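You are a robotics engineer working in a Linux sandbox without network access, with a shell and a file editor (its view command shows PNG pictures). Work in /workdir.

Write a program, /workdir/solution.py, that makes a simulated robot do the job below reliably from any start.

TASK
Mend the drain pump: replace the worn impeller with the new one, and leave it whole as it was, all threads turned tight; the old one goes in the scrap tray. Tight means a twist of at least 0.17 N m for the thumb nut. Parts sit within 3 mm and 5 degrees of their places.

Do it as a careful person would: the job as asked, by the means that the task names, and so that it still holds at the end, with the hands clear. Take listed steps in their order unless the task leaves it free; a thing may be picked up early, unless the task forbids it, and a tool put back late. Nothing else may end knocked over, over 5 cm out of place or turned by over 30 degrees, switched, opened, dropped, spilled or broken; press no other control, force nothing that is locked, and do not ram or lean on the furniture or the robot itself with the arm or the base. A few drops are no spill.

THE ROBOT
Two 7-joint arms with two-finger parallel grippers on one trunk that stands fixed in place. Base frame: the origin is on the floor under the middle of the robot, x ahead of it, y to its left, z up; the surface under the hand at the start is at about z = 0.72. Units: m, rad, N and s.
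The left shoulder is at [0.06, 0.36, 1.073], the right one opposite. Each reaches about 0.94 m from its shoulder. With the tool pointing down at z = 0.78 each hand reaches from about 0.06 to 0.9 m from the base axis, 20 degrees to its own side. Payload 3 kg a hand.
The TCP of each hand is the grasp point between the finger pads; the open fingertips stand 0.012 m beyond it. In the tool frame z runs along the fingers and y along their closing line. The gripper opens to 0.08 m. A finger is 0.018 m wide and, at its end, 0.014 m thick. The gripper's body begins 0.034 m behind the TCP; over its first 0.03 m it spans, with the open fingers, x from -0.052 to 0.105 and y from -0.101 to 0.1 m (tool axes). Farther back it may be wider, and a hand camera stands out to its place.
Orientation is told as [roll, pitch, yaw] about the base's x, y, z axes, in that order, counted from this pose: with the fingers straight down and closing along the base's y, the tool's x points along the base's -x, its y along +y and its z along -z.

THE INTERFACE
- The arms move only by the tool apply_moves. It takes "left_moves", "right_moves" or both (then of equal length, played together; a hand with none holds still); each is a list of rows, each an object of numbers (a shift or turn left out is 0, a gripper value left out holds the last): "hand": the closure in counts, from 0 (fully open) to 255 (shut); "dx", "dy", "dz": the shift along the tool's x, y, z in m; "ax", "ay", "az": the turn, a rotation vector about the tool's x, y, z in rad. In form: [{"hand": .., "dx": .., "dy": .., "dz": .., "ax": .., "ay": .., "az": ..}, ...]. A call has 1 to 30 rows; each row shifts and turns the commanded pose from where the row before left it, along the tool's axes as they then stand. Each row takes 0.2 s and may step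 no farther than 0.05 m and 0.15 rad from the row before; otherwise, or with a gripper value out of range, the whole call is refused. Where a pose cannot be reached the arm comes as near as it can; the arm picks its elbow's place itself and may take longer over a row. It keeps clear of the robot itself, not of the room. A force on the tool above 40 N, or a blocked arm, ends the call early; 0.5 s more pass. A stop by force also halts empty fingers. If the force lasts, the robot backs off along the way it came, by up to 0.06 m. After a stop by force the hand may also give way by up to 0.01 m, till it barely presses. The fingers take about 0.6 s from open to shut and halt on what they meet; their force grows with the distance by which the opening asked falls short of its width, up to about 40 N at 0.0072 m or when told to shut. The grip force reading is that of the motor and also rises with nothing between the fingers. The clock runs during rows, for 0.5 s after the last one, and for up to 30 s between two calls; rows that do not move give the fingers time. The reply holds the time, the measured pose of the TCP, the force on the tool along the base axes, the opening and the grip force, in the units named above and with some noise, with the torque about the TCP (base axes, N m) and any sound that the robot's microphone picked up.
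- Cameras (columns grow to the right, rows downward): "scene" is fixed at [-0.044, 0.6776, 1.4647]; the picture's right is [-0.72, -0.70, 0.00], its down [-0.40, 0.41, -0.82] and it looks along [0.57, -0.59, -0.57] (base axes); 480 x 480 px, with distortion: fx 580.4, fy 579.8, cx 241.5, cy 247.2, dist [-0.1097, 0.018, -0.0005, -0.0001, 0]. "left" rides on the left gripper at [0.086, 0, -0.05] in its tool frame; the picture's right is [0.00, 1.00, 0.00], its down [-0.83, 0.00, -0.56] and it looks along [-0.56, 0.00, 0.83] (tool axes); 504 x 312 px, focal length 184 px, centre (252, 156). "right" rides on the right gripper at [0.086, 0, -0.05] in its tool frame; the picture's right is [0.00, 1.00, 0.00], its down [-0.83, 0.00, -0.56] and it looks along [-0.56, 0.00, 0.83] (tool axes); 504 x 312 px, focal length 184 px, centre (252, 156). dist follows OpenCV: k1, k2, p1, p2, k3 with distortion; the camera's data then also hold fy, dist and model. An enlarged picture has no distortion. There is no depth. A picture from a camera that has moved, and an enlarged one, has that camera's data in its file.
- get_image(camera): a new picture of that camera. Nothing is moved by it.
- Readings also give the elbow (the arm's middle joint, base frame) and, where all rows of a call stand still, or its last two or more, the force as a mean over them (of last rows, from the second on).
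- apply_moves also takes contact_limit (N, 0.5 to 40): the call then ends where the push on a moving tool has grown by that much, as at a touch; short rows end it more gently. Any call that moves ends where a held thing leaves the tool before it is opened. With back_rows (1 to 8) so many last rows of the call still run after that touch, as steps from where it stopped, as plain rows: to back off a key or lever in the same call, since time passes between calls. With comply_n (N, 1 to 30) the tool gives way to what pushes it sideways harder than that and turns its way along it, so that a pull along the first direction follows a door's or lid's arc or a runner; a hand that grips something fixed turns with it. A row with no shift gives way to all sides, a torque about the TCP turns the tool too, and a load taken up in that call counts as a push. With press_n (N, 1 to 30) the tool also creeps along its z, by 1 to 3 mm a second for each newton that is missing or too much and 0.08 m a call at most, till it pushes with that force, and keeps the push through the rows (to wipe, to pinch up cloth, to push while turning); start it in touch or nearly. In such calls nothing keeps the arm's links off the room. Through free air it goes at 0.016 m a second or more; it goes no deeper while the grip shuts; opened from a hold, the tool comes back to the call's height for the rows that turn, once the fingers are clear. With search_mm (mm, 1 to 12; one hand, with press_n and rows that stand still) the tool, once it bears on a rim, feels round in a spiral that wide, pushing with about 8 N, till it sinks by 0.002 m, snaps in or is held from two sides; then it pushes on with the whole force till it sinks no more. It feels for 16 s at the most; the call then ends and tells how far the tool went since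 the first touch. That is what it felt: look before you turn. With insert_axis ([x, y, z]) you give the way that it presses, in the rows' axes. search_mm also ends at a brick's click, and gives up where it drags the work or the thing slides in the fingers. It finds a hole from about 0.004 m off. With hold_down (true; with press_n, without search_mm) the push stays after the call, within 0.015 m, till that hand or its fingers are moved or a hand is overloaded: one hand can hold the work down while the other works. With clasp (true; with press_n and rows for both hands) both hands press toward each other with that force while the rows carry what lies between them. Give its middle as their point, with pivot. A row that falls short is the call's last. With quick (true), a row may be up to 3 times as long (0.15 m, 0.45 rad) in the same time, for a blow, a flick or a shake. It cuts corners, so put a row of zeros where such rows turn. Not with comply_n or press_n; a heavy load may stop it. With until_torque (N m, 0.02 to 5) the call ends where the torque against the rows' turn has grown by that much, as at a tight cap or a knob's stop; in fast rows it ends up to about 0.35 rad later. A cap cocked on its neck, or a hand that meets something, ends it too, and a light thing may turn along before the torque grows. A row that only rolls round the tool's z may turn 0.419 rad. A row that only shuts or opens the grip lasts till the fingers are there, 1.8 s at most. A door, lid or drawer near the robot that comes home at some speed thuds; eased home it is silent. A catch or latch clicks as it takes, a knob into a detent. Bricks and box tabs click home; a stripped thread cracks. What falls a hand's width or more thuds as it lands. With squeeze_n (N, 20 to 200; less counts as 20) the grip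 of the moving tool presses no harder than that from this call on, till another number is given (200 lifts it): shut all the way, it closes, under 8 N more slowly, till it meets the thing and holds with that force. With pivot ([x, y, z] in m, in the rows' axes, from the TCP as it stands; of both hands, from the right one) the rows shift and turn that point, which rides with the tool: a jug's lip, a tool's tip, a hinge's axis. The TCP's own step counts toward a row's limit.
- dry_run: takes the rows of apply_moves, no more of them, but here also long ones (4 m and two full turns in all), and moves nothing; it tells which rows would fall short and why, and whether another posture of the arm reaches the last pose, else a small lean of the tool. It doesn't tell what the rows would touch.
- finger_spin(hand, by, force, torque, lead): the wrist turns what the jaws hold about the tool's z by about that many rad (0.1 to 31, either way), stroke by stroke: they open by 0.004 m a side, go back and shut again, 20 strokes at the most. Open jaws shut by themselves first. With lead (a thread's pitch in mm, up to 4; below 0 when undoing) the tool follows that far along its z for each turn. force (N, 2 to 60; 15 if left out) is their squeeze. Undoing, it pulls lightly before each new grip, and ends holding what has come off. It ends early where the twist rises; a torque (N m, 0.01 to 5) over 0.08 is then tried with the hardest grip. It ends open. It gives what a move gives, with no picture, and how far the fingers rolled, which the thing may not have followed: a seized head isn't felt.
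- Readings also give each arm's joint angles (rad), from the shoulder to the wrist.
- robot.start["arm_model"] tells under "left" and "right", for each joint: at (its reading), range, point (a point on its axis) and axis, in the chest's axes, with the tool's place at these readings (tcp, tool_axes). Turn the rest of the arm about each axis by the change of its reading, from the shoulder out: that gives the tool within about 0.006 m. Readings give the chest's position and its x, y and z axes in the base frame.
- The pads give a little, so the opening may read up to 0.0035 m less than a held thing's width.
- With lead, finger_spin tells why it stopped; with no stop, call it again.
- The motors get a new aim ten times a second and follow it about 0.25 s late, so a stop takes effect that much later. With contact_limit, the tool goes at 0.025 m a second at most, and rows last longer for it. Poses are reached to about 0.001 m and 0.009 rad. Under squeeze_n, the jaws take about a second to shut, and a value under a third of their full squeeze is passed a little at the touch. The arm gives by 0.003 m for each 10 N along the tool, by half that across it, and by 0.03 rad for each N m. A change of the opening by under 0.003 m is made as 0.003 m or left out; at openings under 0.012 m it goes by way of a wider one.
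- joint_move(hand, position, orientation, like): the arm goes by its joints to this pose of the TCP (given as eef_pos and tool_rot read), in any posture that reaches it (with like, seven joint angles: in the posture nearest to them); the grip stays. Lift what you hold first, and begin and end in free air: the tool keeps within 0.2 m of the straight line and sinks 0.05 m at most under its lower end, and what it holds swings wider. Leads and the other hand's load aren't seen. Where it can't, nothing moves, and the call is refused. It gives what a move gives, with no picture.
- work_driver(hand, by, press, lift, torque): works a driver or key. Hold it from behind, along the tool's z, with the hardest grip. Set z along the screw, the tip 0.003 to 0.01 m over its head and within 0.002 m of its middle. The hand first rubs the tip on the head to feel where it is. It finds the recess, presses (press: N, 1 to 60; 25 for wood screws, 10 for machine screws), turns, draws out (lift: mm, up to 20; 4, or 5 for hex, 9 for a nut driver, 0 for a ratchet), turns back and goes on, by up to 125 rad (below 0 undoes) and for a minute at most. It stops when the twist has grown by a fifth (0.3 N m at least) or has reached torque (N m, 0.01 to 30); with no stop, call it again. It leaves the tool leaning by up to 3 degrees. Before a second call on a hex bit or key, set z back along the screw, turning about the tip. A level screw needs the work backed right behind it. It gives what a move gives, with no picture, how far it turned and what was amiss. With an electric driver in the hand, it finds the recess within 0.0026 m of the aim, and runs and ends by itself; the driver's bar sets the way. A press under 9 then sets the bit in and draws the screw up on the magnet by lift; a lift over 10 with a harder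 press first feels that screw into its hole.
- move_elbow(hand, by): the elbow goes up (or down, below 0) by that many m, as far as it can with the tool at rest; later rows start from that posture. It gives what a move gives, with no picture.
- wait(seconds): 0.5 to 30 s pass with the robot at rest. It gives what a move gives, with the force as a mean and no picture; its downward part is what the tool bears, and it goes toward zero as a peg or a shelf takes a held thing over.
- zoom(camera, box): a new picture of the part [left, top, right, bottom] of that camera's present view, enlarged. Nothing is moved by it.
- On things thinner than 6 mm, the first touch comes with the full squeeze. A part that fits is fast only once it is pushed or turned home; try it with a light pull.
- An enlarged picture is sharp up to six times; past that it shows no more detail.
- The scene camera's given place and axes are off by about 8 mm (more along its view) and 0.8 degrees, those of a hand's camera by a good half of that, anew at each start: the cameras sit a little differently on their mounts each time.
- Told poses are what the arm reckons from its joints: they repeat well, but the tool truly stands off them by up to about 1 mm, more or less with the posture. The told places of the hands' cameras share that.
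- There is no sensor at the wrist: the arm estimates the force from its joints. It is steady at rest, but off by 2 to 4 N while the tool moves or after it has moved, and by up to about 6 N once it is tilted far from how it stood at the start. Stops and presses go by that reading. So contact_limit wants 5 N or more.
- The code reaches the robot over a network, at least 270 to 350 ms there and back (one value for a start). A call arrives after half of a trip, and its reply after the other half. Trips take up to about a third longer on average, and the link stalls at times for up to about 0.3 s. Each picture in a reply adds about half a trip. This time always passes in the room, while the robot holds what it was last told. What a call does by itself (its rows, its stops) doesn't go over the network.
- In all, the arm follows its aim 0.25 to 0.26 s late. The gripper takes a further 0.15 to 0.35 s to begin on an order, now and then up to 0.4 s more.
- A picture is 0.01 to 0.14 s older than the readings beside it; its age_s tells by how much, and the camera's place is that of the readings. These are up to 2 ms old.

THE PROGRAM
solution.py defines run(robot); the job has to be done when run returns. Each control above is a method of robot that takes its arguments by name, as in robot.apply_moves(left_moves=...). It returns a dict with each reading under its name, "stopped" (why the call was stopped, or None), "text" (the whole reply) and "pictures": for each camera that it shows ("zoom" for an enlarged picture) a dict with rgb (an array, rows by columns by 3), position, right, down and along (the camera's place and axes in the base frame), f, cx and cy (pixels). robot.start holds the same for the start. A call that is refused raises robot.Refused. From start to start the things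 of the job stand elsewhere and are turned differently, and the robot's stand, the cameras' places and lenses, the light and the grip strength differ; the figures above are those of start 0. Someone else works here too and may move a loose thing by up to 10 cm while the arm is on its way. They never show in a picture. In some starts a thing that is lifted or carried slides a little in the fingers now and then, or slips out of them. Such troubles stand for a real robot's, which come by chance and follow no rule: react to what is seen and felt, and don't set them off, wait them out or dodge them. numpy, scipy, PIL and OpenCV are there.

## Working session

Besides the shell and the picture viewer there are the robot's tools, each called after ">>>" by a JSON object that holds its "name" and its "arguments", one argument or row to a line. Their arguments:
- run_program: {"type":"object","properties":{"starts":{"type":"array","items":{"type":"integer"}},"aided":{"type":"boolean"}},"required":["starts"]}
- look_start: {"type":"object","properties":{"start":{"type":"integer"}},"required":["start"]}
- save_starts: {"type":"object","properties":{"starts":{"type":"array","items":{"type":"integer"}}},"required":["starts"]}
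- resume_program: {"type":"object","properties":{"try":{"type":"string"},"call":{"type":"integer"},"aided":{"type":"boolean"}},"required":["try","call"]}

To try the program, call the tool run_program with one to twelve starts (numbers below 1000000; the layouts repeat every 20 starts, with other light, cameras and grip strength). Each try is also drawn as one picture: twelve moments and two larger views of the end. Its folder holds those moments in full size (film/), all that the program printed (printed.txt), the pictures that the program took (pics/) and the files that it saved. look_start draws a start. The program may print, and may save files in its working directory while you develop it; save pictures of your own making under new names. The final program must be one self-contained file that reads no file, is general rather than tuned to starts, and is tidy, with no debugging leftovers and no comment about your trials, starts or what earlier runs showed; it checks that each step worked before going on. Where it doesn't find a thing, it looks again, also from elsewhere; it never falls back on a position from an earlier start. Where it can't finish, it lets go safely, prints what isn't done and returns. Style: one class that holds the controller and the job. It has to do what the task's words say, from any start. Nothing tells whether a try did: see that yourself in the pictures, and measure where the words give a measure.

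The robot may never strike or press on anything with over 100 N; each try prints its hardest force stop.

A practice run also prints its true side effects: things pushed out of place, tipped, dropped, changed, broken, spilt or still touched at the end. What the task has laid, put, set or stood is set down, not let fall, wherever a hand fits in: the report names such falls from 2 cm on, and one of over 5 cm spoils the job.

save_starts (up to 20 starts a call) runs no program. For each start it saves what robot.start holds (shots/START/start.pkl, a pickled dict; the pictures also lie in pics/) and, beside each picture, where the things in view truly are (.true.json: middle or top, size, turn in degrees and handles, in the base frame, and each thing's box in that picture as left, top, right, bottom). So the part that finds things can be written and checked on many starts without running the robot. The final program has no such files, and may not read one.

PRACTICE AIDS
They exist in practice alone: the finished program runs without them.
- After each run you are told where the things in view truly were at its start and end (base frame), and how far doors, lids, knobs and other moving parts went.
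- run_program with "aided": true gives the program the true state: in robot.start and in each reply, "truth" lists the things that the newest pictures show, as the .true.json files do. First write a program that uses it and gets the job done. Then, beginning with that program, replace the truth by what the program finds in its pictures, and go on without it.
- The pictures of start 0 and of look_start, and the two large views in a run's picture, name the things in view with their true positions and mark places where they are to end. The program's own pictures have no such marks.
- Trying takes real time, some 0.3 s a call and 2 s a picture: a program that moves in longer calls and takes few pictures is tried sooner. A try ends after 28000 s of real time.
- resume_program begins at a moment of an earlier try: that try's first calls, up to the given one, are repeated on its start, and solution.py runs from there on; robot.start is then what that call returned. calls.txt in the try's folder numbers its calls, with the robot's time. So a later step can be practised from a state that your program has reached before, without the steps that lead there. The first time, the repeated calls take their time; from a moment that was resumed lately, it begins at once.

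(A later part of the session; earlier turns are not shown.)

```bash
cd /workdir; sed -n 1,420p dev/sol.py
```

```text
"""Replace the drain pump's worn impeller and put the pump together again.

Lengths are in metres and angles in radians; only the parts' shapes are in millimetres.
"""
from itertools import product

import cv2
import numpy as np
from scipy.sparse import csgraph, csr_matrix
from scipy.spatial import cKDTree
from scipy.spatial.transform import Rotation

TABLE = 0.72
CARRY = 0.90
SHOULDER = {'left': np.array([0.06, 0.36]), 'right': np.array([0.06, -0.36])}
SIDE = {'left': 1, 'right': -1}
REACH = (0.31, 0.775)
WRIST_RANGE = 2.75
UP = np.array([0.0, 0.0, 1.0])
STILL = [{}, {}]
STROKE = 0.415
TIGHT = 0.2
LEAN = (-0.42, 0.84)
LOWEST = 0.0175

CAMERA_TILT = np.radians(34.2)
CAMERA_AT = np.array([0.086, 0.0, -0.05])
CAMERA_AXES = np.array([[0.0, -np.cos(CAMERA_TILT), -np.sin(CAMERA_TILT)],
                        [1.0, 0.0, 0.0],
                        [0.0, -np.sin(CAMERA_TILT), np.cos(CAMERA_TILT)]])

# The gripper's body as discs: height of their underside over the TCP, radius, centres in the tool's x and y.
BODY = [(0.034, 0.031, [(0.0, y) for y in np.linspace(-0.07, 0.07, 7)] + [(0.04, 0.0), (0.078, 0.0)]),
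        (0.043, 0.023, [(-0.03, -0.012), (-0.03, 0.012)])]
WRIST = [(0.1, 0.06, [(0.0, 0.0), (0.05, 0.0)]), (0.15, 0.06, [(0.0, 0.0)]), (0.2, 0.06, [(0.0, 0.0)])]

CELL = 0.004
GRID = np.stack(np.meshgrid(np.arange(0.1, 1.0, CELL), np.arange(-0.65, 0.85, CELL), indexing='ij'), axis=-1)
SPOTS = GRID[::3, ::3].reshape(-1, 2)

STUD_ANGLES = np.radians([0, 120, 240])
STUDS = [(60 * np.cos(a), 60 * np.sin(a)) for a in STUD_ANGLES]


def spokes(count, near, far, half_width, z):
    """Both top edges of evenly spread radial ribs."""
    return [[(r * np.cos(a) - s * np.sin(a), r * np.sin(a) + s * np.cos(a), z) for r in (near, far)]
            for a in np.arange(count) * 2 * np.pi / count for s in (-half_width, half_width)]


# Shapes: solid drums (x, y, radius, bottom, top), round edges (x, y, radius, z) and straight edges.
PUMP = dict(radius=0.074, height=0.137,
            drums=[(0, 0, 38, 67, 72), (0, 0, 25, 72, 119), (0, 0, 13.7, 119, 137), (0, 0, 15.2, 130, 133)]
            + [(x, y, 12.2, 80, 90) for x, y in STUDS],
            rings=[(0, 0, 9.7, 137), (0, 0, 13.7, 137), (0, 0, 25, 119), (0, 0, 38, 71.7)]
            + [(x, y, r, 90) for r in (3, 12.2) for x, y in STUDS])

# seat: the foot's height over the table when fitted; entry: how far above that it engages; push: N to get it home;
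# grip: the TCP's height over the foot; waist: the height of the widest outline; period: its rotational symmetry.
# For parts that may fall over, leans: the degrees at which they can rest; pinch: the height at which to take them then.
NUT = dict(colour='yellow', radius=0.0122, waist=0.018, height=0.018, seat=0.072, entry=0.013, push=6,
           grip=0.0185, turning=0.0235, width=0.0239, opening=0.038, squeeze=30,
           drums=[(0, 0, 12.2, 8, 17.4), (0, 0, 6, 0, 8)],
           rings=[(0, 0, 3.3, 18), (0, 0, 12.3, 17.4), (0, 0, 12.4, 7.8)],
           leans=(0, 49, 90, 180), pinch=0.013, underside=[(0, 0, 6, 0), (0, 0, 3.3, 0), (0, 0, 6, 7.8)])
COVER = dict(colour='plain', radius=0.072, core=0.038, waist=0.005, height=0.07, seat=0.067, entry=0.018, push=8,
             grip=0.0415, width=0.0495, opening=0.072, squeeze=40, period=2 * np.pi / 3,
             drums=[(0, 0, 38, 0, 4), (0, 0, 25, 4, 51.4), (0, 0, 13.7, 52, 70), (0, 0, 15.2, 63, 66)],
             rings=[(0, 0, 9.7, 70), (0, 0, 13.6, 70), (0, 0, 25.1, 51.4), (0, 0, 38.3, 3.9)]
             + [(x, y, 3.4, 4.2) for x, y in STUDS], lines=spokes(3, 39, 53, 8, 4.2),
             arms=[(share * x, share * y, 12, 0, 5) for x, y in STUDS for share in (0.75, 1)])
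STRAINER = dict(colour='yellow', radius=0.02, waist=0.034, height=0.045, seat=0.067, entry=0.014, push=8,
                grip=0.0465, width=0.0148, opening=0.034, squeeze=20, leans=(0, 90, 135), pinch=0.02,
                drums=[(0, 0, 19.7, 0, 32.4), (0, 0, 7.9, 33.4, 44.6)],
                rings=[(0, 0, 19.9, 32.4), (0, 0, 19.6, 0), (0, 0, 7.9, 33.5), (0, 0, 7.9, 44.6)])
PLATE = dict(colour='plain', radius=0.035, waist=0.009, height=0.022, seat=0.058, entry=0.008, push=10,
             grip=0.024, width=0.0315, opening=0.048, squeeze=200, tamp=(0.022, 0.022),
             drums=[(0, 0, 35, 7, 8.4), (0, 0, 16.1, 9, 21.7)],
             rings=[(0, 0, 35, 8.4), (0, 0, 16.1, 21.7), (0, 0, 11.9, 21.7), (0, 0, 16.1, 9.2)])
CAP = dict(colour='red', radius=0.0083, waist=0.012, height=0.014, seat=0.075, entry=0.009, push=28,
           grip=0.015, width=0.0163, opening=0.032, squeeze=200, tamp=(0.0, 0.015),
           drums=[(0, 0, 8.6, 0, 13.9)], rings=[(0, 0, 8.5, 13.9), (0, 0, 8.6, 0)],
           leans=(0, 90, 180), pinch=0.007, underside=[(0, 0, 3.2, 0)])
IMPELLER = dict(colour='plain', radius=0.023, waist=0.002, height=0.03, seat=0.0443, entry=0.039, push=28,
                engaged=0.037, grip=0.034, width=0.0148, opening=0.027, squeeze=200, tamp=(0.022, 0.012), period=np.pi / 3,
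                drums=[(0, 0, 23, 0, 2.8), (0, 0, 7.9, 2.8, 29.9)],
                rings=[(0, 0, 23, 2.8), (0, 0, 8, 29.9), (0, 0, 3.15, 30.1)], lines=spokes(6, 9, 22, 1, 12.8),
                leans=(0, 112, 125), pinch=0.002)
WORN = dict(IMPELLER, colour='brown', grip=0.032, rings=IMPELLER['rings'][:2], lines=spokes(6, 9, 15, 1, 12))
TRAY = dict(colour='plain', radius=0.08, core=0.01, straight=(0.055, 0.04), waist=0.03, height=0.03, floor=0.004,
            drums=[(x, y, 14, 0, 30) for x in range(-54, 55, 12) for y in range(-39, 40, 13)])


def turn(vector):
    return Rotation.from_rotvec(vector).as_matrix()


def tool_axes(angles):
    return Rotation.from_euler('xyz', angles).as_matrix() @ np.diag([-1.0, 1.0, -1.0])


def heading(attitude):
    return np.arctan2(attitude[1, 0], attitude[0, 0])


def lean(attitude):
    return np.arccos(min(attitude[2, 2], 1.0))


def nearest(angle, to, period=2 * np.pi):
    return to + (angle - to + period / 2) % period - period / 2


def apart(a, b):
    return np.linalg.norm(np.asarray(a)[..., :2] - np.asarray(b)[..., :2], axis=-1)


def spaced(points, step):
    """Points at even distances of at most step along the line through the given ones."""
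    along = np.r_[0, np.cumsum(np.linalg.norm(np.diff(points, axis=0), axis=1))]
    stations = np.linspace(0, along[-1], int(along[-1] / step) + 2)
    return np.column_stack([np.interp(stations, along, column) for column in np.transpose(points)])


def closure(opening):
    return float(np.clip(255 * (1 - opening / 0.08), 0, 255))


def gripper(opening):
    """The body's discs and those of the fingers."""
    return BODY + [(rise, radius, [(0.0, side * (opening / 2 + out)) for side in (-1, 1)])
                   for rise, radius, out in ((-0.012, 0.011, 0.007), (0.008, 0.014, 0.022))]


def sample(image, pixels):
    """The image's values at these (column, row) places."""
    flat = pixels.reshape(1, -1, 2).astype(np.float32)
    pieces = [cv2.remap(image, flat[:, i:i + 30000], None, cv2.INTER_LINEAR, borderMode=cv2.BORDER_REPLICATE)
              for i in range(0, flat.shape[1], 30000)]
    return np.concatenate(pieces, axis=1).reshape(pixels.shape[:-1] + image.shape[2:])


def read_map(values, places):
    return sample(values, ((places[..., :2] - GRID[0, 0]) / CELL)[..., ::-1])


def distance_to(mask):
    return cv2.distanceTransform((~mask).astype(np.uint8), cv2.DIST_L2, 5) * CELL


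def depth(part, tilt):
    """How far the part reaches below the middle of its foot when it leans by this angle."""
    return max(0, *(radius * np.sin(tilt) - z * np.cos(tilt) for _, _, radius, *ends in part['drums'] for z in ends)) / 1000


def hang(part, tool):
    """How far the held part reaches below the TCP when the tool has these axes."""
    return depth(part, lean(tool @ part['attitude'])) - (tool @ part['offset'])[2]


def behind(drums, points, eye):
    """Which points the upright drums hide from the eye."""
    ray = eye - points
    hidden = np.zeros(points.shape[:-1], bool)
    for x, y, radius, bottom, top in drums:
        offset = points[..., :2] - (x, y)
        first, last = np.sort([(z - points[..., 2]) / (ray[..., 2] + 1e-9) for z in (bottom + 0.3, top - 0.3)], axis=0)
        first = np.maximum(first, 0)
        closest = np.clip(-(offset * ray[..., :2]).sum(-1) / ((ray[..., :2] ** 2).sum(-1) + 1e-9), first, last)
        hidden |= (first < last) & (np.linalg.norm(offset + closest[..., None] * ray[..., :2], axis=-1) < radius - 0.3)
    return hidden


class PumpRepair:
    """A LookupError means that a part is not where it should be, and the step is begun again;
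    a RuntimeError means that the job cannot go on."""

    def __init__(self, robot):
        self.robot = robot
        self.now = robot.start
        self.hand = None
        self.held = None
        self.mount = {hand: np.zeros(6) for hand in SHOULDER}
        self.lens = {}
        self.greenness = {}
        self.pump = {}
        self.free = None
        self.leftmost = 0.45
        self.ground = np.zeros(GRID.shape[:2], np.float32)
        self.nuts = [dict(NUT, name=f'thumb nut {i + 1}', stud=i) for i in range(3)]
        self.stack = [dict(COVER, name='cover'), dict(STRAINER, name='strainer'),
                      dict(PLATE, name='wear plate'), dict(CAP, name='shaft cap')]
        self.worn = dict(WORN, name='worn impeller')
        self.new = dict(IMPELLER, name='new impeller')
        self.tray = dict(TRAY, name='scrap tray')
        self.things = self.nuts + self.stack + [self.worn, self.new, self.tray]
        for thing in self.things:
            thing.update(where=None, at=None, yaw=0.0, last_yaw=0.0)

    # Moving the arms

    def tcp(self):
        return np.array(self.now[self.hand + '_eef_pos'])

    def width(self):
        return self.now[self.hand + '_width']

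    def easy_yaw(self, place, hand=None):
        """The yaw at which the wrist stands in the middle of its range."""
        hand = hand or self.hand
        x, y = np.moveaxis(np.asarray(place)[..., :2] - SHOULDER[hand], -1, 0)
        return np.arctan2(y, x) - SIDE[hand] * np.pi / 4

    def angles(self):
        roll, pitch, yaw = self.now[self.hand + '_tool_rot']
        return np.array([roll, pitch, nearest(yaw, self.easy_yaw(self.tcp()))])

    def spare_reach(self, hand, place):
        distance, other = apart(place, SHOULDER[hand]), apart(place, SHOULDER[hand] * [1, -1])
        return np.min([distance - REACH[0], REACH[1] - distance, other - 0.19, self.leftmost - place[..., 1]], axis=0)

    def send(self, rows, **options):
        self.now = self.robot.apply_moves(**{self.hand + '_moves': rows}, **options)
        if self.held and (self.width() < self.held['width'] - 0.004 or 'left the tool' in (self.now['stopped'] or '')):
            part, self.held = self.held, None
            part.update(where='lost', at=np.r_[self.tcp()[:2], TABLE])
            if 'home' in part and apart(part['at'], part['home'][0]) < 0.015:
                part.update(where='pump', at=part['home'][0])
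            raise LookupError(f"the {part['name']} slipped out of the fingers")
        return self.now['stopped']

    def path(self, start, goal, count):
        """Places along a straight line that is bent outward where it would pass too near the shoulder."""
        shoulder = SHOULDER[self.hand]
        places = np.linspace(start, goal, count + 1)[1:]
        least = min(0.38, apart(start, shoulder), apart(goal, shoulder))
        places[:, :2] = shoulder + (places[:, :2] - shoulder) * np.maximum(1, least / apart(places, shoulder))[:, None]
        return places

    def rows(self, places, attitudes):
        """The rows that lead from the present pose through these places with these angles."""
        place, axes, rows = self.tcp(), tool_axes(self.angles()), []
        for target, attitude in zip(places, attitudes):
            shift = np.round(axes.T @ (target - place), 4)
            twist = np.round(Rotation.from_matrix(axes.T @ tool_axes(attitude)).as_rotvec(), 3)
            rows.append(dict(zip(('dx', 'dy', 'dz', 'ax', 'ay', 'az'), map(float, [*shift, *twist]))))
            place, axes = place + axes @ shift, axes @ turn(twist)
        return rows

    def move(self, goal, yaw, pitch=0.0, exact=False, opening=None, slow=False):
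        """Go to a pose through free air, correcting until the readings agree with it."""
        goal, angles = np.array(goal, float), np.array([0.0, pitch, yaw])
        stride, swing = (0.003, 0.05) if slow else (0.012, 0.1) if self.held else (0.036, 0.14)
        for _ in range(6):
            place, first = self.tcp(), self.angles()
            count = int(max(np.linalg.norm(goal - place) / stride, np.linalg.norm(angles - first) / swing)) + 1
            rows = self.rows(self.path(place, goal, count), np.linspace(first, angles, count + 1)[1:])
            if opening is not None:
                rows[0]['hand'], opening = closure(opening), None
            caution = {'contact_limit': 25 if pitch else 12} if goal[2] < min(self.tcp()[2] - 0.005, 0.96) else {}
            if self.send((rows + STILL)[:30], **caution):
                raise LookupError(f'the {self.hand} hand was stopped on its way')
            level, height = apart(self.tcp(), goal), abs(self.tcp()[2] - goal[2])
            askew = np.abs(self.angles() - angles).max()
            if (level < 0.0003 and height < 0.001 and askew < 0.004) if exact else max(level, height, askew / 6) < 0.002:
                return
        if max(level, height, askew / 10) > 0.004:
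            raise RuntimeError(f'the {self.hand} hand cannot reach {goal.round(3)}')

    def rise(self, z):
        if self.tcp()[2] < z - 0.003:
            self.move([*self.tcp()[:2], z], self.angles()[2])

    def travel(self, place, yaw, z=None, opening=None):
        """Go up, then over to the place high enough to clear everything."""
        if self.held:
            return self.carry(place, yaw, z or 0.0)
        start, heights, level = self.tcp(), self.heights(), CARRY
        places = self.path(start, np.r_[place[:2], start[2]], 24)
        yaws = np.linspace(self.angles()[2], yaw, 25)[1:]
        spread = max(self.width(), opening or 0)
        while level < 1.02 and self.clearance(heights, places, yaws, level - 0.008, spread).min() < 0.008:
            level += 0.01
        self.rise(level)
        self.move([*place[:2], max(level, z or 0)], yaw, opening=opening)
        if z and level > z + 0.003:
            self.move([*place[:2], z], yaw)

    def routes(self):
        """What it costs to carry the held part to each of SPOTS, and the spot before each on the cheapest way.

        Passing over or near other things costs more, so that a part that slips lands on bare table.
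        """
        room = read_map(distance_to(~self.free | (self.heights() > 0.001)), SPOTS) - self.held['radius']
        stretch = np.maximum(1 - self.spare_reach(self.hand, SPOTS) / 0.04, 0)
        risk = 1 + 8 * np.clip(1 - room / 0.04, 0, 1) + 8 * stretch ** 2
        a, b = cKDTree(SPOTS).query_pairs(7 * CELL, output_type='ndarray').T
        graph = csr_matrix((apart(SPOTS[a], SPOTS[b]) * (risk[a] + risk[b]) / 2, (a, b)), shape=(len(SPOTS),) * 2)
        return csgraph.dijkstra(graph, False, apart(SPOTS, self.tcp()).argmin(), return_predecessors=True)

    def low_way(self, place, yaw, z):
        """Places and angles along the cheapest way, at which the held part and the gripper just clear what they pass."""
        before, spots = self.routes()[1], [apart(SPOTS, place).argmin()]
        while before[spots[-1]] >= 0:
            spots.append(before[spots[-1]])
        way, heights = spaced([self.tcp()[:2], *SPOTS[spots[-2:0:-1]], place[:2]], 0.005), self.heights()
        yaws = np.linspace(self.angles()[2], yaw, len(way))
        disc = cv2.getStructuringElement(cv2.MORPH_ELLIPSE, [2 * int(self.held['radius'] / CELL) + 9] * 2)
        under = np.maximum(read_map(cv2.dilate(heights, disc), way), 0.024)
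        levels = TABLE + under + 0.012 + hang(self.held, tool_axes([0, 0, yaw]))
        for level in np.arange(levels.min(), 1.02, 0.01):
            blocked = self.clearance(heights, way, yaws, level - 0.008, self.width()) < 0.012
            if not blocked.any():
                break
            levels[blocked] = np.maximum(levels[blocked], level + 0.01)
        levels[[0, -1]] = np.maximum(levels[[0, -1]], [self.tcp()[2], z])
        ramps = levels - 2 * np.maximum(apart(way[:, None], way) - 0.005, 0)
        return np.c_[way, ramps.max(axis=1), np.outer(yaws, UP)]

    def carry(self, place, yaw, z):
        scale = np.repeat([1, 8], 3)
        poses = np.vstack([np.r_[self.tcp(), self.angles()], self.low_way(place, yaw, z)])
        poses = spaced(poses / scale, 0.012)[1:] * scale
        for first in range(0, len(poses), 28):
            if self.send(self.rows(*np.hsplit(poses[first:first + 28], 2)) + STILL):
                raise LookupError(f'the {self.hand} hand was stopped on its way')
        if apart(self.tcp(), place) > 0.002 or abs(self.angles()[2] - yaw) > 0.012:
            self.move(poses[-1, :3], yaw)

    def feel_down(self, z, force, step=0.001):
        """Go straight down until the push has grown by this force; tells whether the tool met something."""
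        distance = self.tcp()[2] - z
        depths = np.round(np.linspace(0, distance, int(max(np.ceil(distance / step), 1)) + 1), 4)
        rows, stopped = [{'dz': float(d)} for d in np.diff(depths)] + STILL, None
        while rows and not stopped:
            count = (len(rows) - 1) % 30 + 1
            stopped, rows = self.send(rows[:count], contact_limit=force), rows[count:]
        shortfall = self.tcp()[2] - z
        if stopped or shortfall > 0.003:
            self.send([{'dz': 0.0 if stopped else -shortfall}] + STILL)
            return True
        return False

    def pull_up(self, distance):
        count = int(np.clip(np.ceil(distance / 0.002), 1, 28))
        return not self.send([{'dz': -distance / count}] * count + STILL)

    def open(self, opening):
        self.held = None
        self.send([{'hand': closure(opening)}] + STILL)

    def rest(self):
        self.travel(np.array([0.42, min(0.58 * SIDE[self.hand], self.leftmost)]), 0.0, 1.02)

    def use(self, hand):
        if self.hand != hand:
            self.rest()
            self.hand = hand

    # Pictures

    def view(self, picture):
        rgb = picture['rgb'].astype(np.float32)
        return dict(hand=self.hand, tcp=self.tcp(), tool=tool_axes(self.angles()), width=self.width(), rgb=rgb,
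                    smooth=cv2.GaussianBlur(np.sqrt(rgb + 10), (0, 0), 0.8), size=np.array(rgb.shape[1::-1]),
                    f=picture['f'], centre=np.array([picture['cx'], picture['cy']]) - 0.5)

    def wide_view(self):
        view = self.view(self.robot.get_image(camera=self.hand)['pictures'][self.hand])
        self.lens[self.hand] = {key: view[key] for key in ('f', 'centre', 'size')}
        return view

    def close_up(self, shape, origin, margin):
        lens = self.lens[self.hand]
        rim = [(shape['radius'] + margin) * np.array([np.cos(a), np.sin(a), 0]) + z * UP
               for a in np.arange(12) * np.pi / 6 for z in (shape.get('bottom', 0), shape['height'] * shape.get('top', 1))]
        pixels, _ = self.project(dict(lens, hand=self.hand, tcp=self.tcp(), tool=tool_axes(self.angles()), width=0.08),
                                 origin + np.array(rim))
        low, high = np.clip([pixels.min(0), pixels.max(0)], 0, lens['size'])
        half = np.maximum(high - low, lens['size'] / 6) / 2
        middle = np.clip((low + high) / 2, half, lens['size'] - half)
        box = [int(round(v)) for v in (*(middle - half), *(middle + half))]
        return self.view(self.robot.zoom(camera=self.hand, box=box)['pictures']['zoom'])

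    def camera(self, view):
        error, axes = self.mount[view['hand']], view['tool'] @ CAMERA_AXES
        return view['tcp'] + view['tool'] @ CAMERA_AT + axes @ error[:3], axes @ turn(error[3:])

    def project(self, view, points):
        """The points' pixels, and whether they are in the picture and not behind the gripper."""
        eye, axes = self.camera(view)
        local = (points - eye) @ axes
        pixels = view['centre'] + view['f'] * local[..., :2] / np.maximum(local[..., 2:], 1e-3)
        seen = (local[..., 2] > 0.02) & (pixels > 2).all(-1) & (pixels < view['size'] - 3).all(-1)
        start, ray = (eye - view['tcp']) @ view['tool'], (points - eye) @ view['tool']
        for face in (0.01, -0.01):
            share = (face - start[0]) / np.minimum(ray[..., 0], -1e-6)
            gap = np.abs(start[1] + share * ray[..., 1]) - view['width'] / 2
            z = start[2] + share * ray[..., 2]
            finger = (z < 0.0135) & (gap > -0.0008) & (gap < 0.02 - 1.3 * np.minimum(z, 0))
            seen &= ~((share < 1) & (finger | (z < -0.03)))
        return pixels, seen

    def colours(self, view, points):
        """How much of each colour the points show, each from 0 to 1; all are 0 where they are not seen."""
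        r, g, b = np.moveaxis(np.log(cv2.GaussianBlur(view['rgb'], (0, 0), 0.8) + 12), 2, 0)
        greenness = np.minimum(g - (r + b) / 2, g - r)
        level = self.greenness.setdefault(view['hand'], max(np.percentile(greenness, 80), 0.08))
        tints = np.clip(np.dstack([(greenness / level - 0.3) / 0.3,
                                   (np.minimum(r, g) - b - 0.15) / 0.2 * (r > g - 0.06) * (r < g + 0.5),
                                   (r - g - 0.4) / 0.25,
                                   (r - b - 0.12) / 0.15 * (r > g)]), 0, 1).astype(np.float32)
        pixels, seen = self.project(view, points)
        green, yellow, red, brown = np.moveaxis(sample(tints, pixels) * seen[..., None], -1, 0)
        return dict(green=green, yellow=yellow, red=red, brown=brown, plain=np.clip(seen - green - yellow - red, 0, 1))

    def from_above(self, view, height):
        return self.colours(view, np.dstack([GRID, np.full(GRID.shape[:2], TABLE + height)]))

    # Fitting shapes to pictures
```

```bash
cd /workdir; sed -n 420,850p dev/sol.py
```

```text
    # Fitting shapes to pictures

    def outline(self, shape, view, origin, attitude):
        """Points on the shape's edges that the view can see, with their pixels and the edges' normals there."""
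        eye = attitude.T @ (self.camera(view)[0] - origin) * 1000
        spacing = 4 * np.linalg.norm(eye) / view['f']
        points, along = [], []
        for x, y, radius, z in shape['rings']:
            a = np.linspace(0, 2 * np.pi, int(np.clip(2 * np.pi * radius / spacing, 24, 90)), endpoint=False)
            points.append(np.c_[x + radius * np.cos(a), y + radius * np.sin(a), z + 0 * a])
            along.append(np.c_[-np.sin(a), np.cos(a), 0 * a])
        lines = list(shape.get('lines', ()))
        for x, y, radius, bottom, top in shape['drums']:
            away = np.hypot(eye[0] - x, eye[1] - y)
            if away > 2 * radius and top - bottom > 5:
                for a in np.arctan2(eye[1] - y, eye[0] - x) + np.array([-1, 1]) * np.arccos(radius / away):
                    lines.append([(x + radius * np.cos(a), y + radius * np.sin(a), z) for z in (bottom + 1, top - 1)])
        for start, end in np.array(lines):
            length = np.linalg.norm(end - start)
            points.append(np.linspace(start, end, int(np.clip(0.6 * length / spacing, 2, 20))))
            along.append(np.tile((end - start) / length, (len(points[-1]), 1)))
        points, along = np.vstack(points), np.vstack(along)
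        hidden = behind(shape['drums'], points, eye)
        points = origin + points @ attitude.T / 1000
        pixels, seen = self.project(view, points)
        step = self.project(view, points + 1e-4 * along @ attitude.T)[0] - pixels
        normals = step[:, ::-1] * [1, -1] / (np.linalg.norm(step, axis=1, keepdims=True) + 1e-9)
        return points[seen & ~hidden], pixels[seen & ~hidden], normals[seen & ~hidden]

    @staticmethod
    def find_edges(view, pixels, normals, window):
        """How far along each normal the picture's edge lies, and how strong it is."""
        offsets = np.arange(-np.ceil(window) - 1, np.ceil(window) + 1.1, 0.5)
        track = pixels[:, None] + offsets[:, None] * normals[:, None]
        sideways = normals[:, None, ::-1] * [1, -1]
        profile = np.mean([sample(view['smooth'], track + s * sideways) for s in (-1.2, 0, 1.2)], axis=0)
        slope = np.linalg.norm(profile[:, 2:] - profile[:, :-2], axis=2)
        before, peak, after, offsets = slope[:, :-2], slope[:, 1:-1], slope[:, 2:], offsets[2:-2]
        merit = np.where((peak >= before) & (peak >= after), peak, 0) * np.exp(-(offsets / window) ** 2)
        best = np.arange(len(pixels)), merit.argmax(1)
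        between = 0.25 * (after[best] - before[best]) / np.maximum(2 * peak[best] - before[best] - after[best], 1e-6)
        return offsets[best[1]] + np.clip(between, -0.25, 0.25), np.where(merit[best] > 0, peak[best], 0)

    def fit(self, shape, views, origin, attitude, doubt, windows=(2, 1.4, 1, 0.7, 0.6, 0.6), calibrate=False):
        """Move the shape onto the pictures' edges; gives its pose and the share of its outline that was found.

        doubt tells how far off the given pose may be: level, upward, in lean and in yaw.
        With calibrate, the camera's seat on the hand is fitted as well.
        """
        hand = views[0]['hand']
        mount_doubt = np.repeat([0.006, 0.012], 3) if calibrate else np.full(6, 1e-9)
        prior = 1 / np.r_[np.repeat(doubt, [2, 1, 2, 1]), mount_doubt] ** 2
        total, found = np.r_[np.zeros(6), self.mount[hand] * calibrate], [0.0]
        for window in windows:
            matrix, pull, found = np.diag(prior), -prior * total, []
            for view in views:
                points, pixels, normals = self.outline(shape, view, origin, attitude)
                if len(points) < 12:
                    found.append(0.0)
                    continue
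                eye, axes = self.camera(view)
                local = (points - eye) @ axes
                scale = view['f'] / local[:, 2]
                span = max(window * scale.mean() / 1000, 1.5)
                miss, strength = self.find_edges(view, pixels, normals, span)
                found.append(np.mean(np.clip(strength / 0.3, 0, 1) ** 2 * (np.abs(miss) < np.maximum(0.0004 * scale, 0.8))))
                across = np.c_[normals, -(normals * local[:, :2]).sum(1) / local[:, 2]] @ axes.T
                jacobian = np.c_[across, np.cross(points - origin, across),
                                 -across @ axes, -np.cross(points - eye, across) @ axes]
                weight = np.clip(strength / 0.6, 0, 1) ** 2 / (1 + (miss / (0.45 * span)) ** 2) ** 2
                weight *= 20 / len(points) / 0.0002 ** 2
                matrix += jacobian.T @ (jacobian * weight[:, None])
                pull += jacobian.T @ (weight * miss / scale)
            step = np.linalg.solve(matrix, pull)
            total += step
            origin, attitude = origin + step[:3], turn(step[3:6]) @ attitude
            self.mount[hand] = self.mount[hand] + step[6:]
        return origin, attitude, float(min(found))

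    def edge_score(self, view, points, normals):
        """How well the picture's edges run along the points, for each set of points in the leading axes."""
        if 'tensor' not in view:
            eye = self.camera(view)[0]
            millimetre = view['f'] / np.linalg.norm(points.reshape(-1, 3).mean(0) - eye) / 1000
            blur = max(0.3 * millimetre, 0.5)
            gy, gx = np.gradient(cv2.GaussianBlur(view['smooth'], (0, 0), blur), axis=(0, 1))
            tensor = cv2.GaussianBlur(np.dstack([(gx * gx).sum(2), (gx * gy).sum(2), (gy * gy).sum(2)]), (0, 0), blur)
            view['tensor'] = tensor / (tensor[..., :1] + tensor[..., 2:] + (0.5 / max(millimetre, 1.5)) ** 2)
        pixels, seen = self.project(view, points)
        xx, xy, yy = np.moveaxis(sample(view['tensor'].astype(np.float32), pixels), -1, 0)
        nx, ny = normals.T
        return (seen * ((nx * nx - ny * ny) * (xx - yy) + 4 * nx * ny * xy)).mean(-1)

    def sweep(self, shape, view, origin, attitude, shifts):
        """The origin, shifted by whichever of the shifts suits the picture best."""
        points, _, normals = self.outline(shape, view, origin, attitude)
        if len(points) < 12:
            return origin
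        some = slice(None, None, len(points) // 200 + 1)
        return origin + shifts[self.edge_score(view, points[some] + shifts[:, None], normals[some]).argmax()]

    @staticmethod
    def level_shifts(span):
        steps = np.arange(-span, span + 1e-6, 0.001)
        return np.array([(x, y, 0.0) for x in steps for y in steps])

    def sweep_yaw(self, shape, view, origin, yaw):
        yaws, scores = yaw + np.linspace(-0.5, 0.5, 60, endpoint=False) * shape['period'], []
        for candidate in yaws:
            points, _, normals = self.outline(shape, view, origin, turn(candidate * UP))
            scores.append(self.edge_score(view, points, normals) if len(points) else -1)
        return yaws[np.argmax(scores)]

    # The table and what stands on it

    def find_pump(self, view):
        """Where three yellow nuts stand in the pump's triangle: the match, the axis and the yaw."""
        yellow = cv2.GaussianBlur(self.from_above(view, NUT['seat'] + 0.016)['yellow'], (0, 0), 0.006 / CELL)
        best = (0.0, None, None)
        for yaw in np.radians(np.arange(-60, 60, 5)):
            match = np.min([read_map(yellow, GRID + 0.06 * np.array([np.cos(a), np.sin(a)]))
                            for a in yaw + STUD_ANGLES], axis=0)
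            if match.max() > best[0]:
                best = (match.max(), np.r_[GRID.reshape(-1, 2)[match.argmax()], TABLE], yaw)
        return best

    def sightings(self, thing, views):
        """Places where a patch of the thing's colour and size has bare table around it, the likeliest first.

        Of a thing with straight sides, the yaw is noted too.
        """
        maps = [self.from_above(view, thing['waist']) for view in views]
        bare = np.max([m['green'] for m in maps], axis=0)
        patch = np.max([m[thing['colour']] for m in maps], axis=0) * (1 - bare)
        cells = np.stack(np.meshgrid(*[np.arange(-25, 26) * CELL] * 2, indexing='ij'), axis=-1)
        yaws, scores = np.arange(18 if 'straight' in thing else 1) * np.pi / 18, []
        for yaw in yaws:
            beyond = np.maximum(np.abs(cells @ turn(yaw * UP)[:2, :2]) - thing.get('straight', 0.0), 0)
            edge = np.linalg.norm(beyond, axis=-1) - thing.get('core', thing['radius'])
            inside, around = edge < -0.002, (edge > 0.002) & (edge < 0.012)
            scores.append(cv2.filter2D(patch, -1, inside / inside.sum()) ** 2 * cv2.filter2D(bare, -1, around / around.sum()))
        score = np.max(scores, axis=0)
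        score[(apart(GRID, self.pump['left'][0]) < 0.06) | (self.ground > 0.04)] = 0
        for other in self.things:
            if other is not thing and other['where'] == 'table':
                score[apart(GRID, other['at']) < 0.021] = 0
        if thing['at'] is not None:
            score *= np.clip(1.2 - 1.5 * apart(GRID, thing['at']), 0.6, 1)
        if 'straight' in thing and score.max() > 0.25:
            thing['yaw'] = yaws[np.argmax([each.flat[score.argmax()] for each in scores])]
        places = []
        while len(places) < 3 and score.max() > 0.25:
            places.append(np.r_[GRID.reshape(-1, 2)[score.argmax()], TABLE])
            score[apart(GRID, places[-1]) < 0.03 + thing['radius'] / 2] = 0
        return places

    def map_table(self, views):
        """Bare table is free; anything large is taken to rise backward from its near edge, like the leaflet.

        The hands stay short of the table's left end, where a wall stands.
        """
        self.free = np.max([self.from_above(view, 0.0)['green'] for view in views], axis=0) > 0.5
        self.leftmost = max(GRID[0, self.free.sum(0) > 20, 1].max(initial=0) - 0.1, 0.45)
        large = cv2.morphologyEx((~self.free).astype(np.uint8), cv2.MORPH_OPEN, np.ones((37, 37), np.uint8)) > 0
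        edge = np.maximum.accumulate(np.where(large, -np.inf, GRID[..., 0]), axis=0)
        slope = np.where(np.isfinite(edge), 0.015 + 1.4 * (GRID[..., 0] - edge), 0.0)
        self.ground = np.where(large, np.minimum(slope, 0.27), 0).astype(np.float32)

    def heights(self, without=None):
        heights = self.ground.copy()
        axis, yaw = self.pump['left']
        body = [(0, 0, 45, 0, 66), (0, 0, 4, 0, 84)] + [(s * x, s * y, r, 0, top) for x, y in STUDS
                                      for s, r, top in ((0.8, 10, 66), (1, 12, 66), (1, 4, 86))]
        solids = [(axis, yaw, body + [(0, 0, 70, 0, 10), (28, -48, 16, 0, 58)])]
        solids += [(t['at'], t['yaw'], t['drums'] + t.get('arms', [])) for t in self.things
                   if t is not without and t['where'] in ('pump', 'table')]
        for origin, yaw, drums in solids:
            for x, y, radius, _, top in drums:
                covered = apart(GRID, origin + turn(yaw * UP) @ [x, y, 0] / 1000) < radius / 1000 + 0.001
                heights[covered] = np.maximum(heights[covered], origin[2] - TABLE + top / 1000)
        return heights

    @staticmethod
    def clearance(heights, places, yaws, z, opening):
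        """The gripper's sideways distance from anything that reaches up to it, for each place and yaw."""
        cos, sin, gaps = np.cos(yaws), np.sin(yaws), []
        for rise, radius, centres in gripper(opening):
            room = distance_to(heights > max(z + rise - TABLE - 0.001, 0.001))
            gaps += [read_map(room, places[..., :2] + np.stack([-x * cos - y * sin, -x * sin + y * cos], -1)) - radius
                     for x, y in centres]
        return np.min(gaps, axis=0)

    @staticmethod
    def has_room(heights, place, yaw, pitch, opening, margin):
        """Whether the gripper, which may lean, stays clear of the things that stand under it."""
        disc = np.array([(r * np.cos(a), r * np.sin(a), 0) for r in (0.5, 1) for a in np.arange(48) * np.pi / 24])
        points = np.vstack([(x, y, margin / 2 - rise) + (radius + margin) * disc
                            for rise, radius, centres in gripper(opening) + WRIST for x, y in centres])
        points = place + points @ tool_axes([0, pitch, yaw]).T
        return np.all(read_map(heights, points) < np.maximum(points[:, 2] - TABLE, 0.006))

    def grip_yaw(self, part, place, liked, choices=None, opening=None):
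        """The yaw nearest to the liked one among those that leave the gripper the most room at the part."""
        easy = self.easy_yaw(place)
        yaws = nearest(liked + np.arange(36) * np.pi / 18 if choices is None else choices, easy)
        yaws = yaws[np.abs(yaws - easy) < WRIST_RANGE - 0.2]
        room = self.clearance(self.heights(part), np.tile(place, (len(yaws), 1)), yaws, place[2] + part['grip'],
                              opening or part['opening'])
        return yaws[np.argmax(np.minimum(room, 0.02) - 0.002 * np.abs(yaws - liked))]

    def room_to_grip(self, part, place, yaw):
        return self.clearance(self.heights(part), place[None], np.array([yaw]), place[2] + part['grip'], part['opening'])[0]

    def parking_place(self, part, hands):
        """A bare spot near the pump that these hands reach, and the yaw at which to set the part down there."""
        heights, axis, places = self.heights(part), self.pump['left'][0], SPOTS
        room = read_map(distance_to(~self.free | (heights > 0.001)), places) - max(part['radius'], 0.025)
        cost = 0.7 * apart(places, axis) + 0.3 * self.routes()[0] + 12 * np.maximum(0.035 - room, 0)
        for thing, gap in ((self.new, 0.11), (self.tray, 0.12)):
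            if thing is not part and thing['where'] == 'table':
                cost += 4 * np.maximum(gap + part['radius'] - apart(places, thing['at']), 0)
        awkward = (np.max([self.spare_reach(hand, GRID) for hand in SHOULDER], axis=0) < 0) | (self.ground > 0.08)
        cost += 4 * np.maximum(0.12 - read_map(distance_to(awkward), places), 0)
        cost += 3 * np.maximum(0.1 - self.spare_reach(self.hand, places), 0)
        usable = (room > 0.01) & np.all([self.spare_reach(hand, places) > 0.03 for hand in hands], axis=0)
        if not usable.any():
            raise RuntimeError(f"there is no room to set the {part['name']} down")
        places, cost, options = places[usable], cost[usable], []
        for yaw in np.radians([0, -45, 45, -90, 90]):
            room = self.clearance(heights, places, np.full(len(places), yaw), TABLE + part['grip'], part['opening'])
            total = cost + 12 * np.maximum(0.025 - room, 0) + 0.04 * abs(yaw)
            total[np.abs(yaw - self.easy_yaw(places)) > WRIST_RANGE - 0.5] = np.inf
            options.append((total.min(), yaw, np.r_[places[total.argmin()], TABLE]))
        _, yaw, place = min(options, key=lambda option: option[0])
        return place, yaw

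    def calibrate(self):
        """Circle over the pump to find its axis together with the camera's seat; gives the wide views taken."""
        axis, yaw = self.pump.get(self.hand, self.pump['left'])
        easy, wide = self.easy_yaw(axis), []
        outward = np.r_[axis[:2] - SHOULDER[self.hand], 0] / apart(axis, SHOULDER[self.hand])
        sideways = np.cross(UP, outward)
        views, shape = [], dict(PUMP, bottom=0.075, top=0.7)
        for z, swing, aside in ((0.97, 0, 0.04), (0.97, 2.1, 0), (0.89, 1.05, 0), (0.89, -1.05, 0), (0.97, -2.1, -0.03)):
            self.move(np.r_[axis[:2], z] + aside * sideways, easy + swing * SIDE[self.hand], opening=0.08)
            views.append(self.close_up(shape, axis, 0.014))
            if z > 0.9:
                wide.append(self.wide_view())
        attitude = turn(yaw * UP)
        seen = [self.sweep(PUMP, view, axis, attitude, self.level_shifts(0.026))[:2] for view in views]
        layout = np.vstack([np.c_[np.eye(2), -view['tool'][:2, :2]] for view in views])
        guess = np.linalg.lstsq(layout, np.concatenate(seen), rcond=None)[0]
        self.mount[self.hand][:3] += CAMERA_AXES.T @ [*guess[2:], 0]
        axis, attitude, found = self.fit(PUMP, views, np.r_[guess[:2], TABLE], attitude, (0.01, 0.0002, 1e-4, 0.05),
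                                         (5, 5, 4, 4, 3, 3, 2, 2, 1.5, 1.2, 1, 0.8, 0.6, 0.6, 0.6), calibrate=True)
        self.pump[self.hand] = (axis, heading(attitude))
        return wide if found > 0.42 else None

    def survey(self):
        views, best = [], (0.0, None, None)
        for x, left_y, right_y in ((0.48, 0.28, -0.2), (0.6, 0.16, -0.3), (0.42, 0.45, 0.0)):
            for hand, y in (('right', right_y), ('left', left_y))[::1 if right_y < 0 else -1]:
                self.hand = hand
                self.move([x, y, 1.08], 0.0, pitch=0.42, opening=0.08)
            for hand in ('right', 'left'):
                self.hand = hand
                views.append(self.wide_view())
                best = max(best, self.find_pump(views[-1]), key=lambda result: result[0])
            if best[0] > 0.35:
                break
        else:
            raise RuntimeError('the pump is not to be seen')
        self.pump['left'] = best[1:]
        self.map_table(views)
        self.hand = 'right'
        for hand in ('left', 'right'):
            self.use(hand)
            self.move([*self.pump['left'][0][:2], 1.04], self.easy_yaw(self.pump['left'][0]))
            wide = self.calibrate() or self.calibrate()
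            if not wide:
                raise RuntimeError('the pump cannot be measured')
            views += wide
        self.map_table(views)
        for part in self.nuts + self.stack + [self.worn]:
            part['hand'] = self.nut_hand(part) if 'stud' in part else 'left'
            part.update(where='pump', at=self.seat_of(part), yaw=self.pump[part['hand']][1])
        for thing in (self.tray, self.new):
            places = self.sightings(thing, views) or next(self.search(thing), None)
            if places is None:
                raise RuntimeError(f"the {thing['name']} is not to be seen")
            thing.update(where='table', at=np.reshape(places, (-1, 3))[0])

    def search(self, thing):
        """Look for the thing from one place after another, and yield each place where it may be."""
        centre = self.pump['left'][0] if thing['at'] is None else thing['at']
        for shift, yaw in (((0.05, 0), 0), ((0, 0.12), -1), ((0, -0.12), 1), ((0.15, 0), 0), ((0, 0.25), 0), ((0, -0.25), 0)):
            place = np.minimum(centre[:2] + shift, [np.inf, self.leftmost - 0.04])
            if not self.held and self.spare_reach(self.hand, place) < 0:
                self.use(max(SHOULDER, key=lambda hand: self.spare_reach(hand, place)))
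            offset = place - SHOULDER[self.hand]
            place = SHOULDER[self.hand] + offset * np.clip(1, *np.array([0.36, 0.72]) / np.linalg.norm(offset))
            views = []
            for swing in (0.7, -0.7):
                self.travel(place, np.clip(yaw + swing, *self.easy_yaw(place) + np.array([-2.4, 2.4])), 1.0)
                views.append(self.wide_view())
            yield from self.sightings(thing, views)

    # Handling the parts

    def seat_of(self, part):
        axis, yaw = self.pump[part['hand']]
        out = [*STUDS[part['stud']], 0] if 'stud' in part else np.zeros(3)
        return axis + turn(yaw * UP) @ out / 1000 + part['seat'] * UP

    def nut_yaw(self, nut, hand):
        """The yaw at which the camera points away from the cover's spout."""
        axis, yaw = self.pump[hand]
        return nearest(yaw + STUD_ANGLES[nut['stud']] + np.pi, self.easy_yaw(axis, hand))

    def nut_hand(self, nut):
        def comfort(hand):
            place = self.seat_of(dict(nut, hand=hand))
            wrist = WRIST_RANGE - 0.62 - abs(self.nut_yaw(nut, hand) - self.easy_yaw(place, hand))
            return min(wrist / 4, 3 * self.spare_reach(hand, place), 0.02) + 0.001 * SIDE[hand]
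        return max(SHOULDER, key=comfort)

    def measure(self, part, yaw):
        """Look at the part from high and from low; ends just over it and gives the yaw to grip at, or None."""
        at, views = part['at'].copy(), []
        fixed = part['where'] == 'pump'
        enough = 0.38 if fixed else 0.5
        self.travel(at, yaw, max(at[2] + part['grip'] + 0.14, CARRY), part['opening'])
        views.append(self.close_up(part, at, 0.012 if fixed else 0.017))
        round_shape = dict(part, lines=(), rings=[ring for ring in part['rings'] if ring[:2] == (0, 0)])
        if not fixed:
            at = self.sweep(round_shape, views[0], at, np.eye(3), self.level_shifts(0.014))
        elif 'home' in part:
            at = self.sweep(round_shape, views[0], at, np.eye(3), np.arange(0, part['entry'] + 0.002, 0.0005)[:, None] * UP)
        z = at[2]
        doubt = (0.0007 if fixed else 0.003, 0.0005, 1e-4, 0.03 if 'period' in part else 1e-4)
        if 'period' in part:
            at = self.fit(round_shape, views, at, np.eye(3), doubt)[0]
            part['yaw'] = self.sweep_yaw(part, views[0], at, part['yaw'])
        at, attitude, found = self.fit(part, views, at, turn(part['yaw'] * UP), doubt)
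        if found < enough:
            return None
        flats = heading(attitude) + np.pi / 12 + np.arange(12) * np.pi / 6 if part is self.worn or part is self.new else None
        if not fixed:
            yaw = self.grip_yaw(part, at, yaw, flats)
            if self.room_to_grip(part, at, yaw) < -0.006:
                return None
        elif flats is not None:
            yaw = nearest(flats[0], yaw, np.pi / 6)
        if abs(yaw - self.angles()[2]) > 0.05:
            self.move([*at[:2], self.tcp()[2]], yaw)
        self.move(at + max(part['height'] + 0.025, part['grip'] + 0.02) * UP, yaw, exact=True)
        views.append(self.close_up(part, at, 0.004))
        at, attitude, found = self.fit(part, views, np.r_[at[:2], z], attitude, doubt)
        if found < enough:
            return None
        part.update(at=at, yaw=heading(attitude))
        return yaw

    def grasp(self, part, yaw, z):
        """Come down on the measured part, shut the fingers and note how it sits in them."""
        if apart(self.tcp(), part['at']) > 0.0004:
            self.move([*part['at'][:2], self.tcp()[2]], yaw, exact=True)
        if self.feel_down(z, 10, 0.003):
            raise LookupError(f"the hand met something on its way down to the {part['name']}")
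        self.send([{'hand': 255}] + STILL, squeeze_n=part['squeeze'])
        if abs(self.width() - part['width']) > 0.002:
            self.open(part['opening'])
            raise LookupError(f"the {part['name']} is not between the fingers")
        self.held = part
        self.note_hold(part, 0.0003)

    def note_hold(self, part, height_doubt):
        tcp, tool = self.tcp(), tool_axes(self.angles())
        at = part['at'] - tool[:, 1] * (tool[:, 1] @ (part['at'] - tcp))
        view = self.close_up(part, at, 0.006)
        attitude = turn(part['yaw'] * UP)
        at, attitude, _ = self.fit(part, [view], at, attitude, (0.0003, height_doubt, 1e-4, 0.05 if 'period' in part else 1e-4))
        part.update(at=at, yaw=heading(attitude), offset=tool.T @ (at - tcp), attitude=tool.T @ attitude)
        part['first_look'] = self.look_at_hold(part, view)

    def look_at_hold(self, part, view):
        """The held part's offset and attitude in the tool's axes as this view alone shows them."""
        at, attitude = view['tcp'] + view['tool'] @ part['offset'], view['tool'] @ part['attitude']
        at, attitude, found = self.fit(part, [view], at, attitude, (0.001, 0.001, 0.02, 0.03 if 'period' in part else 1e-4))
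        return view['tool'].T @ (at - view['tcp']), view['tool'].T @ attitude, found

    def hold_is_unchanged(self, part):
        view = self.close_up(part, self.tcp() + tool_axes(self.angles()) @ part['offset'], 0.006)
        offset, attitude, found = self.look_at_hold(part, view)
        first_offset, first_attitude, first_found = part['first_look']
        slide, ray = offset - first_offset, offset - CAMERA_AT
        slide -= 0.6 * ray * (slide @ ray) / (ray @ ray)
        return (np.linalg.norm(slide) < 0.0007 and found > 0.6 * first_found
                and np.linalg.norm(attitude[:, 2] - first_attitude[:, 2]) < 0.03)

    def tcp_for(self, part, foot, yaw):
        return foot - tool_axes([0, 0, yaw]) @ part['offset']

    def take_out(self, part):
        self.use(part['hand'])
        liked = self.nut_yaw(part, self.hand) if 'stud' in part else 0.0
        yaw = self.measure(part, liked)
        if yaw is None:
            if 'home' in part:
                part['where'] = 'lost'
            raise LookupError(f"the {part['name']} is not to be seen in the pump")
        if 'stud' in part:
            return self.unscrew(part, yaw)
        self.grasp(part, yaw, part['at'][2] + part['grip'])
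        part.setdefault('home', (np.r_[part['at'][:2], TABLE + part['seat']], part['yaw']))
        part['where'] = 'hand'
        if not self.pull_up(part['entry'] + 0.012):
            self.open(part['opening'])
            part['where'] = 'pump'
            raise LookupError(f"the {part['name']} did not come out")

    def floor_at(self, place):
        offset = np.r_[place[:2] - self.tray['at'][:2], 0] @ turn(self.tray['yaw'] * UP)
        return np.r_[place[:2], TABLE + TRAY['floor'] * all(np.abs(offset[:2]) < np.add(TRAY['straight'], 0.005))]

    def pick_up(self, part):
        def places():
            yield part['at']
            yield from self.search(part)

        for place in places():
```

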